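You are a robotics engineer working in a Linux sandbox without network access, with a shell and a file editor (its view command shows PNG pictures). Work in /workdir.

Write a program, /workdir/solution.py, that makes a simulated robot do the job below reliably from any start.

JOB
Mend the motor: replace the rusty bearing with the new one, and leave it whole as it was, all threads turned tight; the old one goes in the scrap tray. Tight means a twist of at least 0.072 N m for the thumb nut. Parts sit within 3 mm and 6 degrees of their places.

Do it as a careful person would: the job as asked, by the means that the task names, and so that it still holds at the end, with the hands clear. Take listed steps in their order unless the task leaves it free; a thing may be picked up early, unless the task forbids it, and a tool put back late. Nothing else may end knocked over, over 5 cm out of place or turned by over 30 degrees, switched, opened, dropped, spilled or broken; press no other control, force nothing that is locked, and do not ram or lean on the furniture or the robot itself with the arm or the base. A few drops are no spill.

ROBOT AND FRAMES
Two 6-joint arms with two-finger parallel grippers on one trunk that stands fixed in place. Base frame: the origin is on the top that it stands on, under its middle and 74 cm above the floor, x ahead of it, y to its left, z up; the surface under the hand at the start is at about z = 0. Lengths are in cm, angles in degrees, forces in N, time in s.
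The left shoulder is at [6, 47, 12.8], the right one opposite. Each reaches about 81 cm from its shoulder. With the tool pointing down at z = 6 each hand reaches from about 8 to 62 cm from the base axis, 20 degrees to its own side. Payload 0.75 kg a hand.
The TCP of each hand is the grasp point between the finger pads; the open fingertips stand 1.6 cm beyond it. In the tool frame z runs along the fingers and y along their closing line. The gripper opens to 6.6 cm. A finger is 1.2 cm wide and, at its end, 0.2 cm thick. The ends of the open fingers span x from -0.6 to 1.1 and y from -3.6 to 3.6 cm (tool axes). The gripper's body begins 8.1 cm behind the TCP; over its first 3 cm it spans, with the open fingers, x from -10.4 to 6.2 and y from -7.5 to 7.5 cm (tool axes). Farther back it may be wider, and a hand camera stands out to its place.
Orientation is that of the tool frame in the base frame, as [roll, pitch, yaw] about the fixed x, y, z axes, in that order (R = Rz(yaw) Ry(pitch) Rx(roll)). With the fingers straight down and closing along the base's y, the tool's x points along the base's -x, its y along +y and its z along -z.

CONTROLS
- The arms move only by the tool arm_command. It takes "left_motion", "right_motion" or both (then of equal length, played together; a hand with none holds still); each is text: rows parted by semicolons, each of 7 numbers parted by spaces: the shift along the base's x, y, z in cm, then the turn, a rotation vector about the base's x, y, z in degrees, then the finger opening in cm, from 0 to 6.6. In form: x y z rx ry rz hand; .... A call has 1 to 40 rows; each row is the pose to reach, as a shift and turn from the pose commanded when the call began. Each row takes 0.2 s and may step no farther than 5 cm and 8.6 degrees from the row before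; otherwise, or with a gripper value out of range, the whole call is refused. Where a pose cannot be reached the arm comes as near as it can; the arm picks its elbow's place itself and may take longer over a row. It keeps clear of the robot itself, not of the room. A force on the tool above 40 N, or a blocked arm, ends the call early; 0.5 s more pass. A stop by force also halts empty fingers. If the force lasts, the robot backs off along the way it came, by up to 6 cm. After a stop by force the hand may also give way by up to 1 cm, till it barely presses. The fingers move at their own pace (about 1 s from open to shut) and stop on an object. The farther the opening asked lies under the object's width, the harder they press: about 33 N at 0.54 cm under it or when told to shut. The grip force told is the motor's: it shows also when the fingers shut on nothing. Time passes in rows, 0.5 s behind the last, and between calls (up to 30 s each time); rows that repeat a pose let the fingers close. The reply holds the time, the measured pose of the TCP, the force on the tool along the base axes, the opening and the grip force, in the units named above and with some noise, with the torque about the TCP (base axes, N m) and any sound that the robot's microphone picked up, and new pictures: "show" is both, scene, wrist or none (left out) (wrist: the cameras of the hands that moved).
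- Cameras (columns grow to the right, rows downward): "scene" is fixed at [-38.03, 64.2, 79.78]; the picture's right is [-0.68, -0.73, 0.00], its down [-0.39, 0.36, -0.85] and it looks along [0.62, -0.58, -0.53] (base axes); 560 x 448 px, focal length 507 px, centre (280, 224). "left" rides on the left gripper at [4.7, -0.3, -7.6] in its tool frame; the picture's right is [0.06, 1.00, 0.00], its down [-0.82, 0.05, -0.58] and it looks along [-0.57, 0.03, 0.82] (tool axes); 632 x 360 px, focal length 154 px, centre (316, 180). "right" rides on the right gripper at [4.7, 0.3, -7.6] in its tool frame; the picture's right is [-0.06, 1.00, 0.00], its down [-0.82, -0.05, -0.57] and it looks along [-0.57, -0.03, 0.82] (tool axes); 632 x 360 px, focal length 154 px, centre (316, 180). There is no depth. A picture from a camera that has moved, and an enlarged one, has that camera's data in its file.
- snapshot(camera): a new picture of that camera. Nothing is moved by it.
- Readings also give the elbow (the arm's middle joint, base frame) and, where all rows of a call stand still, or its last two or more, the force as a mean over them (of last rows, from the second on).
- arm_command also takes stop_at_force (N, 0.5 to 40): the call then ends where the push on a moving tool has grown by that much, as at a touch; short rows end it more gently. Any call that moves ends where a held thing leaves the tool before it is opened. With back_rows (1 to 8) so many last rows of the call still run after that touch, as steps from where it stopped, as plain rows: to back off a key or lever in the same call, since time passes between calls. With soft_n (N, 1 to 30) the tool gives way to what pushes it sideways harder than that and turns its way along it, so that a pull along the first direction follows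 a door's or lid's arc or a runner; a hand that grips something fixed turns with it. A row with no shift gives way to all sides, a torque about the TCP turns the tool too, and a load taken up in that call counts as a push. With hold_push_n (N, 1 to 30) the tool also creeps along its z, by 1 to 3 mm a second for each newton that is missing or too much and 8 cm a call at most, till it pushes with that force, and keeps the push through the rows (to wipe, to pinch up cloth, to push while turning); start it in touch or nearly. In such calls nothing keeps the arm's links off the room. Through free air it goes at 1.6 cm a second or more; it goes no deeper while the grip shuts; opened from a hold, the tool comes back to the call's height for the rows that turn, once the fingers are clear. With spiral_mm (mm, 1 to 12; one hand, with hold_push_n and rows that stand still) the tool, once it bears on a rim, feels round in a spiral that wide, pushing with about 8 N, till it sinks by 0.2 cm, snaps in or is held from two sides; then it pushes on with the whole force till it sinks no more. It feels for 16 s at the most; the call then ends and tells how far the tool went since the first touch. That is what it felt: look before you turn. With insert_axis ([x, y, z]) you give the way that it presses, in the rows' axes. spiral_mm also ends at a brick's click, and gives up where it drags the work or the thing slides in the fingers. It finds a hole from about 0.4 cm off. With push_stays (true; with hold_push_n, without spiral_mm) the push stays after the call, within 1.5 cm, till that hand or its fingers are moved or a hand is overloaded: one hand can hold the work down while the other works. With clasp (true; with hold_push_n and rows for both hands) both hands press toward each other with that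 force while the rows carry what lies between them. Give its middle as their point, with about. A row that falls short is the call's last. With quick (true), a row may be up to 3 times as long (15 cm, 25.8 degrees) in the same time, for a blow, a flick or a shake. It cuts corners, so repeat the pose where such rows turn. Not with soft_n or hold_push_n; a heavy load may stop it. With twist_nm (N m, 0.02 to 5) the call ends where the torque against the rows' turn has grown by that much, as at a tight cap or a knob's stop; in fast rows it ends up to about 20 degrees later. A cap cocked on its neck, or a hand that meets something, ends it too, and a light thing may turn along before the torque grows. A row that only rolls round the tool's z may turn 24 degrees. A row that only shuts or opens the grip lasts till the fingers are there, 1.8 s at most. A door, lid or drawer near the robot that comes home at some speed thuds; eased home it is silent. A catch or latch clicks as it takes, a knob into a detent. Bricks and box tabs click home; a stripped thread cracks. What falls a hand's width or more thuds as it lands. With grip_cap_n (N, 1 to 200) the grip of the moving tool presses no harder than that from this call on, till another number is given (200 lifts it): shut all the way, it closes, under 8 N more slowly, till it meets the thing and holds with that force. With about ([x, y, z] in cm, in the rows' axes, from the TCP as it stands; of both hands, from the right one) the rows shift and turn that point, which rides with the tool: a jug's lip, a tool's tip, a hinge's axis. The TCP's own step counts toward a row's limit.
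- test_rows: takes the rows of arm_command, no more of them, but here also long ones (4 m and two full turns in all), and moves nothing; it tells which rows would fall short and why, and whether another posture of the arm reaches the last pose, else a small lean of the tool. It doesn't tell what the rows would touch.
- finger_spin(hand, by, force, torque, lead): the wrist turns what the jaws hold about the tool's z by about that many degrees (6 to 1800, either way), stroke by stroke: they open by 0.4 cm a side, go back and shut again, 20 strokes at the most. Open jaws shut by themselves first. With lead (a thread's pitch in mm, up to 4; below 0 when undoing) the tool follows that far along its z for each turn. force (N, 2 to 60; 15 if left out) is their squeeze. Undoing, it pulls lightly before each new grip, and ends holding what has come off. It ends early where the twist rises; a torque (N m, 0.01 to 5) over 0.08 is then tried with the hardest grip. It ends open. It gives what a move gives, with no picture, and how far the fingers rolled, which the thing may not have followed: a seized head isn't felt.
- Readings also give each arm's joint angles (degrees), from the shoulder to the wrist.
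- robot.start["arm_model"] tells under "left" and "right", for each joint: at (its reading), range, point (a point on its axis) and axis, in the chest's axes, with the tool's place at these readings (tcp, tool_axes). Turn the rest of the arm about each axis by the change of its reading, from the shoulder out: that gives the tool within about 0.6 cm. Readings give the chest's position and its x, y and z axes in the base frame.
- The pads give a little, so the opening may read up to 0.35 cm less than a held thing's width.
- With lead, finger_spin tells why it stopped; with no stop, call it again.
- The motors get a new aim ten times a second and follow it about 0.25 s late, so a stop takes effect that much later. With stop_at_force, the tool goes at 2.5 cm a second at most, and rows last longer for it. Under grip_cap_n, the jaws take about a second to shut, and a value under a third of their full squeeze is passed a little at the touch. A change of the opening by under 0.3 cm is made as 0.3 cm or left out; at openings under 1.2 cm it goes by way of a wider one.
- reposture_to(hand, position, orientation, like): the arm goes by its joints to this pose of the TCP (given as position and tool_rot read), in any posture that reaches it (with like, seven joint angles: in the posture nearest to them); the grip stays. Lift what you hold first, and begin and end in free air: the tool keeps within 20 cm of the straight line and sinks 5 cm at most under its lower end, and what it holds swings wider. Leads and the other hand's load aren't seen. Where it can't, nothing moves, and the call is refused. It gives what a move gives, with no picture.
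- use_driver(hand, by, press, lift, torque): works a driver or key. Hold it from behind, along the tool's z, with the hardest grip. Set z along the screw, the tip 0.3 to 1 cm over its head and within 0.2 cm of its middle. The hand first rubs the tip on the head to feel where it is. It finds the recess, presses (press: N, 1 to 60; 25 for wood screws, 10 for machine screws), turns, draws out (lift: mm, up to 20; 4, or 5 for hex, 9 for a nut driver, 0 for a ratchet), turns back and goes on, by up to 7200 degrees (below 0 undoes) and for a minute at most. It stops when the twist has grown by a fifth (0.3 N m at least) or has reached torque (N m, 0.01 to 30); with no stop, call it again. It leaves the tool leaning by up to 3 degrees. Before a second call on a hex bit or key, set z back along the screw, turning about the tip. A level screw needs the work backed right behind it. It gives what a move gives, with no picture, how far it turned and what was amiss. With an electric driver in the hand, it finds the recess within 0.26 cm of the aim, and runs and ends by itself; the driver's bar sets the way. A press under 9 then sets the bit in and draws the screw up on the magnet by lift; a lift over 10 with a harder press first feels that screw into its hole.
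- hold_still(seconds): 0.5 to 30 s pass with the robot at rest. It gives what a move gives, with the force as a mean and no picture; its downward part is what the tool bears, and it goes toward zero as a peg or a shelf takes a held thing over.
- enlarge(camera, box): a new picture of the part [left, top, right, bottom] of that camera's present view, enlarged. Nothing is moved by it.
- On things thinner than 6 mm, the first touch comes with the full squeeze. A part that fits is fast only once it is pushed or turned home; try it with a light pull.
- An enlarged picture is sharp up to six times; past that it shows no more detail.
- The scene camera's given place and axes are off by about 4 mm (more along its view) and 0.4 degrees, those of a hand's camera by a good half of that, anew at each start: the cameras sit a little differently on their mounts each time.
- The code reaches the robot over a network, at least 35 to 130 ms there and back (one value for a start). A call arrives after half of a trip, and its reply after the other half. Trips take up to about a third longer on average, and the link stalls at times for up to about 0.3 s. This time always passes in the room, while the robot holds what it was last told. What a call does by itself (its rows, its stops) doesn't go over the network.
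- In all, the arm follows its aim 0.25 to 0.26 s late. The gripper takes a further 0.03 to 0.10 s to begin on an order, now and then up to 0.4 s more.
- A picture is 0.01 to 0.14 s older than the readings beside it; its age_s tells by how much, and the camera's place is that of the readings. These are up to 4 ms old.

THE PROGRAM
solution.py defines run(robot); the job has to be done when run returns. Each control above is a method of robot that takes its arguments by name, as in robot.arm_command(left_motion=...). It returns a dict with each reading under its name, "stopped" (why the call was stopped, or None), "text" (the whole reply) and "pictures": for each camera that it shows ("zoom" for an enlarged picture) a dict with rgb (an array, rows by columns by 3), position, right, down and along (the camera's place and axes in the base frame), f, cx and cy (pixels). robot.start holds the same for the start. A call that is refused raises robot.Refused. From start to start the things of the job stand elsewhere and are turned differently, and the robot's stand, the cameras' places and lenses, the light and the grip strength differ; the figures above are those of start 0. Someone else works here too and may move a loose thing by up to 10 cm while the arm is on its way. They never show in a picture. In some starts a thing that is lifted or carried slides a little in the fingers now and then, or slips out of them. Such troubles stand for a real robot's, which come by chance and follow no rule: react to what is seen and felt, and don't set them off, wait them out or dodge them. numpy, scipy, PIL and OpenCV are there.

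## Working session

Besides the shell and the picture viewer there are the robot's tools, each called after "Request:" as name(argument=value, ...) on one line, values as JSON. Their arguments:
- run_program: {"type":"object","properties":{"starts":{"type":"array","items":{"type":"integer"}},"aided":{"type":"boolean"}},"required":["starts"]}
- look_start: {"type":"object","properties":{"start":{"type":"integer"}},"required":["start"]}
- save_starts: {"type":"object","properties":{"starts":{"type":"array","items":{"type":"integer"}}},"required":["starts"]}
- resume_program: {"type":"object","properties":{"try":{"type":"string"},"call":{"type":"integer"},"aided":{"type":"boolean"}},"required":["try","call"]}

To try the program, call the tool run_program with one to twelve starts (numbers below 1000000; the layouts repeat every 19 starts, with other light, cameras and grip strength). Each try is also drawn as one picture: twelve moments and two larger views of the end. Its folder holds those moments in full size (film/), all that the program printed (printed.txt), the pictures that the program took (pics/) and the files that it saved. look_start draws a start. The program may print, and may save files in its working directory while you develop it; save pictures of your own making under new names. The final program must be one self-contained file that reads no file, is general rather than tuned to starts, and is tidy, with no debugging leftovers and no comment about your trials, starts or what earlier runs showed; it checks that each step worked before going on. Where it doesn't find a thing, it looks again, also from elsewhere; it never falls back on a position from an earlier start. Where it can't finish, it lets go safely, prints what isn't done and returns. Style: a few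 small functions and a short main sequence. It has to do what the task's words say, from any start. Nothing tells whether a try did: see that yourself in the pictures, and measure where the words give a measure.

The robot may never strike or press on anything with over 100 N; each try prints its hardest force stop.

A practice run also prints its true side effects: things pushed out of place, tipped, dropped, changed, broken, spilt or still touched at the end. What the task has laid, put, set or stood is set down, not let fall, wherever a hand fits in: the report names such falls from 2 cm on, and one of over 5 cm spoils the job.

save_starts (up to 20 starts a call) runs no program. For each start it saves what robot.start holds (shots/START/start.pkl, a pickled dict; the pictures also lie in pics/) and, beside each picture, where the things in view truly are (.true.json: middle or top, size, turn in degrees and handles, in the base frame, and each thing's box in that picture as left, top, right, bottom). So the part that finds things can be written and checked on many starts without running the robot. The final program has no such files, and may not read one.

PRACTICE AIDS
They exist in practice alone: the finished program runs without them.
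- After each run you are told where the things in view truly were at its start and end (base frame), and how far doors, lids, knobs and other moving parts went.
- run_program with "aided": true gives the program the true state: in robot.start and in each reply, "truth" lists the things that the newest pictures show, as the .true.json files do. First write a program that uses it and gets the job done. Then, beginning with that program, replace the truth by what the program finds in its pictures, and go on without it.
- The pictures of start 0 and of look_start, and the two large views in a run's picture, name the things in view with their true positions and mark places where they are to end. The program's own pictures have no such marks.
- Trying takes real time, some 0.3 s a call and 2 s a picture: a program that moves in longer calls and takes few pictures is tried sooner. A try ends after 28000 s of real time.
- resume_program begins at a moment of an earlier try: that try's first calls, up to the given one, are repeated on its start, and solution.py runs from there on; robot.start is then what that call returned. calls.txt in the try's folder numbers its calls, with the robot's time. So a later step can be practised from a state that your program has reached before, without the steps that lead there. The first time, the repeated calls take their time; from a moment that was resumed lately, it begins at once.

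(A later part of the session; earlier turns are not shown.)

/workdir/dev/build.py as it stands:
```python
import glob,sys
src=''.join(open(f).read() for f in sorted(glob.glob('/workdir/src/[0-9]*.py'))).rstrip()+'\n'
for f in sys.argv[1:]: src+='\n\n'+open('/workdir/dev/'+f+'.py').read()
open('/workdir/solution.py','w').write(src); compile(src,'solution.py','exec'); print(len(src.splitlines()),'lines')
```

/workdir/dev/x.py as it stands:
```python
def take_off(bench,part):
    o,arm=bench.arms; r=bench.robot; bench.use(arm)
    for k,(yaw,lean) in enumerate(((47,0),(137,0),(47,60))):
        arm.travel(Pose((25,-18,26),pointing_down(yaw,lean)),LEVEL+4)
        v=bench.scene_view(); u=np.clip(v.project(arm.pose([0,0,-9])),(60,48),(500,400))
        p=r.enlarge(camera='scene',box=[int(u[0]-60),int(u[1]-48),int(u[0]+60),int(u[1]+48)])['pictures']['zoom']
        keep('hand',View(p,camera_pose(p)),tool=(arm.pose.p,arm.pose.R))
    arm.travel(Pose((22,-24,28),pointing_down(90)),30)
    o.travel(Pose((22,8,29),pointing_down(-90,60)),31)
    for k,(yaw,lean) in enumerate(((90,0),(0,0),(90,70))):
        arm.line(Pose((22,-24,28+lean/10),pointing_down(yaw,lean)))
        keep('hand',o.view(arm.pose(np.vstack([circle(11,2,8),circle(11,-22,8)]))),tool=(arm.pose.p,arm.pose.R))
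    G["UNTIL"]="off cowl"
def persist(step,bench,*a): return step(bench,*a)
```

```bash
cd /workdir && cat src/7* src/8* dev/hooks.py dev/b.sh
```

```text
# ---------------------------------------------------------------- the steps of the job

STROKE = 160      # the last joint turns a nut between minus and plus this angle
THREAD = 2750     # how far a nut is turned to be surely off its thread
TIGHT = .11       # N m


def on_shaft(bench, z, turn=0):
    return Pose(bench.motor.p + z * Z, rotation(turn * Z))


def first_candidate(bench, shape, turns=(0,)):
    return next(iter(bench.candidates(shape, turns)), Pose(bench.motor.p - 15 * X))


def prepare(bench):
    """Finds the motor, the tray and the new bearing, and shares the parts out between the arms."""
    bench.calibrate()
    bench.survey()
    tray, spare, arm = first_candidate(bench, TRAY, range(0, 180, 10)), first_candidate(bench, NEW_BEARING), bench.roomiest()
    bench.add(Thing('scrap tray', TRAY, tray),
              Part('fan cowl', COWL, on_shaft(bench, COWL_SEAT), arm, 3.0, 8.78, (17.7, 14.2, 11.5), pressing=.8),
              Part('collar', COLLAR, on_shaft(bench, 15.9), arm, 2.0, .3, (17.5,), pressing=1.1),
              Part('fan wheel', FAN, on_shaft(bench, 13.7), arm, 2.2, .55, (17.5,)),
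              Part('rusty bearing', OLD_BEARING, on_shaft(bench, 11.4), bench.nearest(tray.p), 3.2, .2, (17.6,), pressing=1.6),
              Part('new bearing', NEW_BEARING, on_shaft(bench, 11.4), bench.nearest(spare.p), 3.2, .25, (17.6, 14.1), pressing=1.6))
    bench.things['new bearing'].pose = spare


def locate_nuts(bench, fan):
    """Finds the three nuts, and so the turn of the end shield, from a look at their brass round the shaft."""
    arm, axis = bench.use(fan.arm), fan.target().upright(NUT_SEAT)
    bearing, arm.opening = arm.bearing(axis.p), WIDE
    for back in (4, 7, 2):
        arm.travel(Pose(arm.polar(arm.radius(axis.p) - back, bearing, LEVEL), pointing_down(bearing, 10)), LEVEL)
        view = arm.view_of(SHIELD, axis, 1.5)
        brass, turn = max((view.painted(NUT.paint, axis, studs(turn)).sum(), turn) for turn in range(-60, 60, 2))
        if brass > 1.2:
            return bench.add(Part('end shield', SHIELD, on_shaft(bench, 10.6, turn), arm, 4.3, 1.4, (17.6, 13.3)),
                             *[Nut(name, NUT, Pose(seat), bench.nearest(seat), 1.7, .75, (13.8,))
                               for name, seat in zip(NUTS, axis.p + studs(turn))])
    raise Trouble('the thumb nuts were not found')


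def take_off(bench, part):
    take(bench, part)
    set_down(part, parking_place(bench, part))


def measure_seat(bench, old, new):
    """Has the arm that will fit the new bearing see where the old one sits."""
    scrapper, old.arm = old.arm, new.arm
    try:
        find(bench, old)
        close_in(old)
        new.seats_seen[new.arm] = old.pose
        back_off(new.arm, 6)
    finally:
        old.arm = scrapper


def scrap(bench, part, tray):
    """Sets the part down in the middle of the tray."""
    arm = bench.use(part.arm)
    take(bench, part)
    for tray.pose in guesses(bench, arm, tray):
        for rise in (12, 5):
            middle = Pose((*tray.pose.p[:2], TRAY_FLOOR), part.pose.upright().R)
            place = best_grip(bench, part, turned(part, middle, [part.grip]), tray)
            if not place:
                break
            arm.travel((place[0] @ part.grip).moved(rise * Z), part.level())
            if not look(arm, tray, 3, tray.turns(6)):
                break
        else:
            set_down(part, Pose((*tray.pose.p[:2], TRAY_FLOOR), place[0].R))
            if look(arm, tray, 1, tray.turns(3, 6)) and look(arm, part, 1) and norm((part.pose.p - tray.pose.p)[:2]) < 3.5:
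                return
            raise Trouble(f'the {part.name} is not in the tray')
    raise Trouble('the scrap tray was not found')


def lower_onto_seat(part):
    """Threads the held part on and lets it sink as far as it goes lightly."""
    arm, seat = part.arm, part.target()
    arm.travel((Pose((*seat.p[:2], part.gates[0] + .7), seat.R) @ part.grip), part.level())
    for gate in part.gates:
        see_in_hand(part)
        arm.go(Pose((*seat.p[:2], gate), seat.R) @ part.grip)
    arm.push_down(4, seek=True)
    see_in_hand(part)
    if part.pose.p[2] > part.gates[-1] - .7:
        raise Trouble(f'the {part.name} did not slide on')


def press_home(part):
    """Presses on the top of a push fit with both fingertips until it snaps or goes no farther."""
    arm, seat = part.arm, part.target()
    R = (seat.upright() @ part.plan_grip(3)).R
    home = Pose(seat(part.shape.height * Z) - R @ TIP_CORNER, R)
    above = home.moved((part.pose.p[2] - seat.p[2] + .6) * Z)
    arm.line(above.moved(.5 * Z))
    arm.fingers(part.pressing)
    arm.go(above, within=.08)
    for force in range(4, 41, 3):
        before = arm.pose.p[2]
        reply = arm.strain(Pose((*home.p[:2], max(before - .3, home.p[2] - .1)), R), -force)
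        ended = force > 24 and before - .03 < arm.pose.p[2] < home.p[2] + .35 and part.shape is NEW_BEARING
        if ended or reply['stopped'] or 'snap' in str(reply.get('heard')):
            break
    arm.relax()
    arm.line(above)
    part.pose = seat


def seated(part):
    """Whether the part, as seen last, sits as it or its old fellow did."""
    error = part.target().inverse() @ part.pose
    turn = rotvec(error.R) * (1, 1, part.shape.symmetry > 0)
    return norm(error.p[:2]) < .25 and abs(error.p[2]) < .18 and norm(turn) < 4.5


def put_on(bench, part):
    """Brings the part to its seat and makes sure that it is home."""
    take(bench, part)
    lower_onto_seat(part)
    let_go(part)
    if part.pressing:
        back_off(part.arm, part.shape.height - part.tips + 1)
        press_home(part)
        find(bench, part)
        close_in(part)
    back_off(part.arm, part.shape.height - part.tips + 1)
    if not seated(part):
        raise Trouble(f'the {part.name} is not home')


def on_stud(bench, nut):
    """Whether the nut stands on its stud; if so, the open fingers are round it."""
    if nut.arm.load is nut or not nut.on_motor():
        return False
    find(bench, nut)
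    if nut.lying() or norm(nut.pose.p - nut.target().p) > 1.2:
        return False
    close_in(nut)
    nut.seats_seen.setdefault(nut.arm, nut.pose)
    return True


def stroke(nut, way):
    """Turns the nut by one stroke, to tighten (1) or to undo (-1); gives how far it went before it got tight."""
    arm = nut.arm
    arm.roll(-way * STROKE)
    tool = nut.target().upright() @ nut.plan_grip()
    grasp(nut, tool @ Pose(R=rotation((arm.q[5] + arm.offsets[5] - arm.inverse(tool)[5]) * Z)))
    arm.load, start = None, arm.q[5]
    arm.roll(way * STROKE, may_stop=True, **(dict(twist_nm=TIGHT) if way > 0 else {}))
    angle = abs(arm.q[5] - start)
    arm.relax()
    arm.fingers(nut.opening)
    return angle


def undo(bench, nut):
    """Unscrews the nut and parks it."""
    if on_stud(bench, nut):
        nut.unwound = min(nut.unwound, THREAD - 600)
        for _ in range(14):
            if nut.unwound < THREAD:
                nut.unwound += stroke(nut, -1)
        nut.arm.roll(0)
        back_off(nut.arm, 2)
    take_off(bench, nut)


def do_up(bench, nut):
    """Sets the nut on its stud and turns it tight."""
    if not on_stud(bench, nut):
        take(bench, nut)
        lower_onto_seat(nut)
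        let_go(nut)
    tight = any(stroke(nut, 1) < 60 for _ in range(12))
    nut.arm.roll(0)
    close_in(nut)
    back_off(nut.arm, 2.5)
    if not (tight and seated(nut)):
        raise Trouble(f'the {nut.name} is not tight')


def withdraw(bench):
    for arm in bench.arms:
        bench.rest(arm)


def recover(bench):
    """After a trouble: takes the strain off the arms, notes what they lost, opens empty hands and lifts them clear."""
    for arm in bench.arms:
        arm.relax()
        part = arm.load
        if part and arm.width < part.width - .5:
            lost = arm.pose @ part.grip.inverse()
            arm.load, part.pose = None, part.target() if norm((lost.p - part.seat.p)[:2]) < 2.5 else lost.upright(0)
        if not arm.load and arm.opening < arm.width:
            arm.fingers(min(arm.width + 1.3, WIDE))
        if arm.pose.p[2] < LEVEL - 1:
            back_off(arm, min(LEVEL - arm.pose.p[2], 8))


def persist(bench, step, *names):
    """Does a step, with new tries after troubles."""
    for tries_left in range(4, -1, -1):
        try:
            if tries_left < 4:
                recover(bench)
            return step(bench, *[bench.things[name] for name in names])
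        except (Trouble, bench.robot.Refused):
            if not tries_left:
                raise


def give_up(bench):
    """Sets down what the hands hold and takes them away."""
    with suppress(Trouble, bench.robot.Refused):
        recover(bench)
        for part in [arm.load for arm in bench.arms if arm.load]:
            set_down(part, parking_place(bench, part))
        withdraw(bench)


NUTS = 'first thumb nut', 'second thumb nut', 'third thumb nut'
STEPS = [('find the motor', prepare),
         *[(f'take off the {name}', take_off, name) for name in ('fan cowl', 'collar', 'fan wheel')],
         ('find the thumb nuts', locate_nuts, 'fan wheel'),
         *[(f'undo the {name}', undo, name) for name in NUTS],
         ('take off the end shield', take_off, 'end shield'),
         ('see how the bearing sits', measure_seat, 'rusty bearing', 'new bearing'),
         ('put the rusty bearing in the scrap tray', scrap, 'rusty bearing', 'scrap tray'),
         *[(f'fit the {name}', put_on, name) for name in ('new bearing', 'end shield')],
         *[(f'do up the {name}', do_up, name) for name in NUTS],
         *[(f'fit the {name}', put_on, name) for name in ('fan wheel', 'collar', 'fan cowl')],
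         ('take the hands away', withdraw)]


def run(robot):
    bench = Bench(robot)
    for done, (_, *step) in enumerate(STEPS):
        try:
            persist(bench, *step)
        except (Trouble, robot.Refused) as trouble:
            give_up(bench)
            print(f'Stopped: {trouble}. Not done:', '; '.join(words for words, *_ in STEPS[done:]))
            return
    print('The motor has its new bearing and is whole again.')
# ======== DEV HOOKS ========
import pickle as _pk, time as _time, os as _os, sys as _sys, io as _io
np.set_printoptions(precision=2,suppress=True,linewidth=200)
LOG=[]; _R={}; _F=open('log.txt','a')
class Spy:
    def __init__(s,r): s._r=r; s.start=r.start; s.Refused=r.Refused; s.n=0; s.t=0; s.truth=r.start.get('truth')
    def __getattr__(s,name):
        if name.startswith('_'): raise AttributeError(name)
        def f(**k):
            try: r=getattr(s._r,name)(**k)
            except s.Refused as e: s.n+=1; say('REFUSED',name,str(e)[:200]); raise
            s.n+=1; s.t=r.get('time',s.t)
            if r.get('truth'): s.truth=r['truth']
            if r.get('stopped'): say('STOP',name,r['stopped'][:170])
            if r.get('heard'): say('HEARD',r['heard'])
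            if 'spiral_mm' in k: say('SPIRAL',[l for l in r['text'].split('\n') if 'touch' in l or 'spiral' in l or 'felt' in l][:2])
            return r
        return f
def say(*a): print('%4d %6.1f'%(_R['r'].n,_R['r'].t),*a,file=_F,flush=True)
def _pack(v): return dict(jpg=cv2.imencode('.jpg',v.rgb,[1,97,cv2.IMWRITE_JPEG_SAMPLING_FACTOR,0x111111])[1],free=np.packbits(v.free>.5),f=v.f,centre=v.centre,camera=(v.camera.p,v.camera.R))
def keep(tag,view,**k): LOG.append(dict(tag=tag,n=_R['r'].n,view=_pack(view),truth=_R['r'].truth,**k))
def flush(): _pk.dump(LOG,open('log.pkl','wb')); _pk.dump(TRACE,open('trace.pkl','wb'))
def _wrap(owner,name,after):
    old=getattr(owner,name) if isinstance(owner,type) else owner[name]
    def new(*a,**k):
        r=old(*a,**k)
        try: after(r,*a,**k)
        except Exception as e: say('HOOK',name,repr(e))
        return r
    setattr(owner,name,new) if isinstance(owner,type) else owner.__setitem__(name,new)
G=globals()
_wrap(G,'fit_motor',lambda r,view,guess:(say('motor',r[0].p,rotvec(r[0].R),'%.2f'%r[1])))
_wrap(G,'solve_calibration',lambda r,arms,sights,guess:(len(sights)%4==0 or r[1].max()>3) and say('solve',r[0].p,'%.2f'%heading(r[0].R[:,0]),[a.offsets for a in arms],r[1]))
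_wrap(G,'fit',lambda r,view,*a,**k:_R.setdefault('fits',[]).append((view,*r)))
def _truth(name,p):
    key={'rusty bearing':'bearing','new bearing':'bearing'}.get(name,'nut' if 'nut' in name else name)
    T=[t for t in _R['r'].truth or [] if key in t['name'] and 'centre' in t]
    if not T: return ''
    t=min(T,key=lambda t:norm(np.array(t['centre'][:2])-p[:2])); return 'true %s foot %.1f tilt %s yaw %s'%(t['centre'][:2],t['foot_top_z'][0],t['tilt'],t['yaw'])
def _look(r,arm,thing,span,turns=None,others=None):
    fits=_R.pop("fits"); alt=len(fits)>1 and fits[1][2]>fits[0][2]+.05; view,pose,share=fits[int(alt)]; shape=[k for k,v in G.items() if v is thing.shape]
    rel=arm.pose.inverse()(pose.p)
    say(('look' if r else 'MISS')+'*'*int(alt),thing.name,arm.side[0],span,pose.p,'tilt',np.round(np.degrees(pose.R[:2,2]),1),'yaw %.1f'%heading(pose.R[:,0]),'%.2f/%.2f'%(share,view.painted(thing.shape.paint,pose)[0]),'rel',rel,'w%.2f'%arm.width,_truth(thing.name,pose.p))
    keep('look',view,name=thing.name,shape=shape,pose=(pose.p,pose.R),share=share,ok=r,tool=(arm.pose.p,arm.pose.R),width=arm.width,span=span)
_wrap(G,'look',_look)
def _st(arm): return arm.pose.p,'F',np.array(arm.reply[arm.side+'_contact_force']),'w%.2f'%arm.width
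_wrap(Arm,"go",lambda r,arm,t,*a,**k:(norm(arm.pose.p-t.p)>k.get('within',.06)+.12 or norm(rotvec(t.R@arm.pose.R.T))>2) and say('  go err',arm.pose.p-t.p,'%.1f'%norm(rotvec(t.R@arm.pose.R.T))))
_wrap(Arm,'push_down',lambda r,arm,*a,**k:say('  push_down',*_st(arm)))
_wrap(Arm,'strain',lambda r,arm,t,f:say('  strain',f,'%.2f'%t.p[2],*_st(arm)))
_wrap(Arm,'roll',lambda r,arm,a,**k:arm.opening==0 and say('  roll',a,'%.0f'%arm.q[5],*_st(arm),'Tz',arm.reply[arm.side+'_wrist_torque'][2]))
_wrap(G,'grasp',lambda r,part,tool:isinstance(part,Nut) or say('  grasp',*_st(part.arm)))
_wrap(G,'parking_place',lambda r,b,part,**k:say('  park',part.name,r.p))
_wrap(Bench,'survey',lambda r,b:([keep('survey',v) for v in b.views],say('survey')))
_T=Trouble.__init__
def _ti(s,*a): _T(s,*a); say('TROUBLE',*a); _R.setdefault('troubles',[]).append('%d %s'%(_R['r'].n,str(a[0])[:50]))
Trouble.__init__=_ti
TRACE=[]
_send=Arm.send
def _tsend(arm,commands,may_stop=False,**o):
    a=(arm.command.copy(),arm.q.copy()); r=_send(arm,commands,may_stop,**o)
    TRACE.append(dict(n=_R['r'].n,side=arm.side,c0=a[0],q0=a[1],c1=arm.command.copy(),q1=arm.q.copy(),rows=len(commands),by=[_sys._getframe(k).f_code.co_name for k in (1,2,3,4)],opt=list(o),stopped=r['stopped'],load=arm.load and arm.load.name,opening=arm.opening,F=r[arm.side+'_contact_force'])); return r
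Arm.send=_tsend
class _P(_pk.Pickler):
    def persistent_id(s,o):
        if o is _R['r']: return 'robot'
        if isinstance(o,Shape): return [k for k,v in G.items() if v is o][0]
        if isinstance(o,type) and G.get(o.__name__) is o: return o.__name__
        if isinstance(o,View): return 'none'
class _U(_pk.Unpickler):
    def persistent_load(s,k): return _R['r'] if k=='robot' else G.get(k)
def run(robot):
    _R['r']=robot=Spy(robot); first=0
    if RESUME:
        bench,first,robot.n=_U(open('/workdir/runs/%s/ck%d.pkl'%RESUME,'rb')).load()
        for arm in bench.arms: arm.read(robot.start)
        PATCH(bench)
    else: bench=Bench(robot)
    try:
        for k,(name,step,*names) in list(enumerate(STEPS))[first:]:
            say('=====',k,name); persist(bench,G[step.__name__],*names); _P(open('ck%d.pkl'%robot.n,'wb')).dump((bench,k+1,robot.n))
            if str(k)==UNTIL: break
        print('finished',name,robot.n,robot.t)
    except (Trouble,robot.Refused) as e: print('GAVE UP in',name,e); give_up(bench)
    finally: flush(); print(_R.get('troubles',[])[:6])
RESUME=None; UNTIL=None
def PATCH(bench): pass
#!/bin/bash
# usage: b.sh [UNTIL] [run call] ; extra code in dev/x.py when X=1
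cd /workdir; : > dev/opt.py
[ -n "$1" ] && [ "$1" != - ] && echo "UNTIL='$1'" >> dev/opt.py
[ -n "$2" ] && echo "RESUME=('$2',$3)" >> dev/opt.py
python3 dev/build.py hooks opt ${X:+x}
```

```bash
cd /workdir && dev/b.sh - && tail -5 solution.py
```

```text
1337 lines
    finally: flush(); print(_R.get('troubles',[])[:6])
RESUME=None; UNTIL=None
def PATCH(bench): pass
```

Request:
run_program(starts=[0,6,7,11,13,15], aided=true)

```text
start 0: the program ran to its end; ended at 727 s after 548 calls; force stops 5, the hardest at 58 N; side effects: none; picture: runs/041_start0/film.png
truly, at the start (base frame, cm): new bearing middle [9.5, -6.6, 0.8], turned -85.0 degrees; fan wheel middle [25.0, -1.0, 14.8], turned -90.0 degrees; fan cowl middle [25.0, -1.0, 14.3], turned -90.0 degrees; scrap tray top [22.8, -25.6, 0.4], turned 146.0 degrees; scrap tray middle [22.8, -25.6, 1.4], turned 146.0 degrees; leaflet middle [49.1, -6.4, 13.3], turned -87.0 degrees
truly, at the end (base frame, cm): new bearing middle [14.0, -0.2, 0.8], turned -86.0 degrees; end shield middle [42.5, 34.0, 1.5], turned -40.0 degrees; fan wheel middle [9.9, 21.2, 1.1], turned -102.0 degrees; thumb nut middle [9.9, -14.6, 0.9], turned -83.0 degrees; thumb nut middle [-0.5, 17.6, 0.9], turned -131.0 degrees; fan collar middle [12.5, 10.6, 0.6], turned -100.0 degrees; fan cowl middle [27.6, 22.5, 5.1], turned -69.0 degrees; rusty bearing middle [22.9, -25.8, 1.2], turned -85.0 degrees; scrap tray top [22.8, -25.5, 0.4], turned 146.0 degrees; scrap tray middle [22.8, -25.5, 1.4], turned 146.0 degrees; leaflet middle [49.1, -6.4, 13.3], turned -87.0 degrees
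GAVE UP in fit the new bearing stopped in row 4 (right hand): the force on the tool passed its limit at 44 N (the readings are from after the stop); the commanded pose is now the measured one
['512 stopped in row 6 (right hand): the force on the to', '519 stopped in row 4 (right hand): the force on the to', '525 stopped in row 4 (right hand): the force on the to', '534 stopped in row 2 (right hand): the force on the to', '541 stopped in row 4 (right hand): the force on the to']

start 6: the program ran to its end; ended at 1539 s after 1181 calls; force stops 4, the hardest at 53 N; side effects: none; picture: runs/041_start6/film.png
truly, at the start (base frame, cm): new bearing middle [44.2, -11.0, 0.8], turned -172.0 degrees; fan wheel middle [35.0, -1.0, 14.8], turned -90.0 degrees; fan cowl middle [35.0, -1.0, 14.3], turned -90.0 degrees; scrap tray top [33.0, -25.4, 0.4], turned 60.0 degrees; scrap tray middle [33.0, -25.4, 1.4], turned 60.0 degrees; leaflet middle [61.5, 0.2, 13.3], turned -89.0 degrees
truly, at the end (base frame, cm): new bearing middle [35.0, -1.0, 12.2], turned 157.0 degrees; fan wheel middle [35.0, -1.0, 14.8], turned -90.0 degrees; thumb nut middle [40.4, -1.0, 12.5], turned 113.0 degrees; thumb nut middle [32.3, -5.7, 12.5], turned -126.0 degrees; fan cowl middle [35.0, -1.0, 14.3], turned -91.0 degrees; rusty bearing middle [32.9, -25.4, 1.2], turned -90.0 degrees; scrap tray top [33.0, -25.4, 0.4], turned 60.0 degrees; scrap tray middle [33.0, -25.4, 1.4], turned 60.0 degrees
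finished take the hands away 1181 1539.3
['278 stopped in row 4 (right hand): the force on the to', '283 stopped in row 3 (right hand): the held thing left', '824 stopped in row 6 (right hand): the force on the to']

start 7: the program ran to its end; ended at 921 s after 657 calls; force stops 0; side effects: none; picture: runs/041_start7/film.png
truly, at the start (base frame, cm): new bearing middle [22.4, 17.4, 0.8], turned -71.0 degrees; fan wheel middle [20.0, 4.0, 14.8], turned -90.0 degrees; thumb nut middle [25.4, 4.0, 12.5], turned -90.0 degrees; thumb nut middle [17.3, 8.7, 12.5], turned -90.0 degrees; fan cowl middle [20.0, 4.0, 14.3], turned -90.0 degrees; scrap tray top [25.9, -15.0, 0.4], turned 114.0 degrees; scrap tray middle [25.9, -15.0, 1.4], turned 114.0 degrees; leaflet middle [46.6, 7.2, 13.3], turned -90.0 degrees
truly, at the end (base frame, cm): new bearing middle [31.3, 21.0, 0.8], turned -57.0 degrees; fan wheel middle [34.8, 37.2, 1.1], turned -35.0 degrees; thumb nut middle [25.1, 24.4, 0.9], turned -88.0 degrees; thumb nut middle [24.6, 30.9, 0.9], turned -77.0 degrees; thumb nut middle [8.7, -14.1, 0.9], turned -94.0 degrees; fan collar middle [19.2, 23.1, 0.6], turned -78.0 degrees; fan cowl middle [-1.2, 17.9, 5.1], turned -121.0 degrees; rusty bearing middle [26.3, -15.0, 1.2], turned -91.0 degrees; scrap tray top [25.9, -15.0, 0.4], turned 114.0 degrees; scrap tray middle [25.9, -15.0, 1.4], turned 114.0 degrees; leaflet middle [46.6, 7.2, 13.3], turned -90.0 degrees
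GAVE UP in fit the new bearing the new bearing is not in the hand
['561 the new bearing is not in the hand', '578 the new bearing is not in the hand', '599 the new bearing is not in the hand', '618 the new bearing is not in the hand', '638 the new bearing is not in the hand']

start 11: the program ran to its end; ended at 1346 s after 975 calls; force stops 1, the hardest at 40 N; side effects: none; picture: runs/041_start11/film.png
truly, at the start (base frame, cm): new bearing middle [23.8, -13.4, 0.8], turned -116.0 degrees; fan wheel middle [25.0, 4.0, 14.8], turned -90.0 degrees; thumb nut middle [22.3, 8.7, 12.5], turned -90.0 degrees; thumb nut middle [22.3, -0.7, 12.5], turned -90.0 degrees; fan cowl middle [25.0, 4.0, 14.3], turned -90.0 degrees; scrap tray top [-0.2, -16.7, 0.4], turned 13.0 degrees; leaflet middle [48.5, 3.0, 13.3], turned -84.0 degrees; scrap tray middle [-0.2, -16.7, 1.4], turned 13.0 degrees
truly, at the end (base frame, cm): fan wheel middle [25.0, 4.0, 14.8], turned -88.0 degrees; thumb nut middle [30.4, 4.0, 12.5], turned -123.0 degrees; thumb nut middle [22.3, 8.7, 12.5], turned -139.0 degrees; fan cowl middle [25.0, 4.0, 14.3], turned -91.0 degrees; rusty bearing middle [0.1, -16.7, 1.2], turned -95.0 degrees; scrap tray top [-0.2, -16.7, 0.4], turned 13.0 degrees
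finished take the hands away 975 1345.5
[]

start 13: the program ran to its end; ended at 952 s after 636 calls; force stops 0; side effects: none; picture: runs/041_start13/film.png
truly, at the start (base frame, cm): new bearing middle [17.5, -2.3, 0.8], turned 57.0 degrees; fan wheel middle [35.0, 4.0, 14.8], turned -90.0 degrees; fan cowl middle [35.0, 4.0, 14.3], turned -90.0 degrees; scrap tray top [39.5, -14.5, 0.4], turned 36.0 degrees; scrap tray middle [39.5, -14.5, 1.4], turned 36.0 degrees; leaflet middle [62.2, 6.3, 13.3], turned -88.0 degrees
truly, at the end (base frame, cm): new bearing middle [15.6, -10.1, 0.8], turned 63.0 degrees; end shield middle [50.2, 38.8, 1.5], turned -43.0 degrees; fan wheel middle [17.6, 24.9, 1.1], turned -96.0 degrees; thumb nut middle [12.6, 12.5, 0.9], turned -130.0 degrees; thumb nut middle [10.3, 18.0, 0.9], turned -138.0 degrees; thumb nut middle [22.9, -12.6, 0.9], turned -108.0 degrees; fan collar middle [19.2, 13.4, 0.6], turned -103.0 degrees; fan cowl middle [35.2, 27.8, 5.1], turned -67.0 degrees; rusty bearing middle [36.9, -15.1, 1.2], turned -90.0 degrees; scrap tray top [38.9, -14.2, 0.4], turned 35.0 degrees; scrap tray middle [38.9, -14.2, 1.4], turned 35.0 degrees
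GAVE UP in fit the new bearing the new bearing is not in the hand
['540 the new bearing did not slide on', '565 the new bearing is not in the hand', '582 the new bearing is not in the hand', '598 the new bearing is not in the hand', '618 the new bearing is not in the hand']

start 15: the program ran to its end; ended at 1476 s after 1065 calls; force stops 1, the hardest at 40 N; side effects: none; picture: runs/041_start15/film.png
truly, at the start (base frame, cm): new bearing middle [42.6, -17.3, 0.8], turned -76.0 degrees; fan wheel middle [35.0, -6.0, 14.8], turned -90.0 degrees; thumb nut middle [32.3, -1.3, 12.5], turned -90.0 degrees; fan cowl middle [35.0, -6.0, 14.3], turned -90.0 degrees; scrap tray top [13.5, -9.1, 0.4], turned -15.0 degrees; scrap tray middle [13.5, -9.1, 1.4], turned -15.0 degrees; leaflet middle [59.4, -4.8, 13.3], turned -97.0 degrees
truly, at the end (base frame, cm): new bearing middle [35.0, -6.0, 12.2], turned -70.0 degrees; fan wheel middle [35.0, -6.0, 14.8], turned -86.0 degrees; thumb nut middle [40.4, -6.0, 12.5], turned -128.0 degrees; thumb nut middle [32.3, -1.3, 12.5], turned -120.0 degrees; thumb nut middle [32.3, -10.7, 12.5], turned -130.0 degrees; fan cowl middle [35.0, -6.0, 14.3], turned -67.0 degrees; rusty bearing middle [13.3, -9.1, 1.2], turned -89.0 degrees; scrap tray top [13.5, -9.0, 0.4], turned -15.0 degrees
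finished take the hands away 1065 1475.6
['535 the new bearing did not slide on', '918 the fan wheel is not home', '1002 stopped in row 5 (right hand): the held thing left']
```

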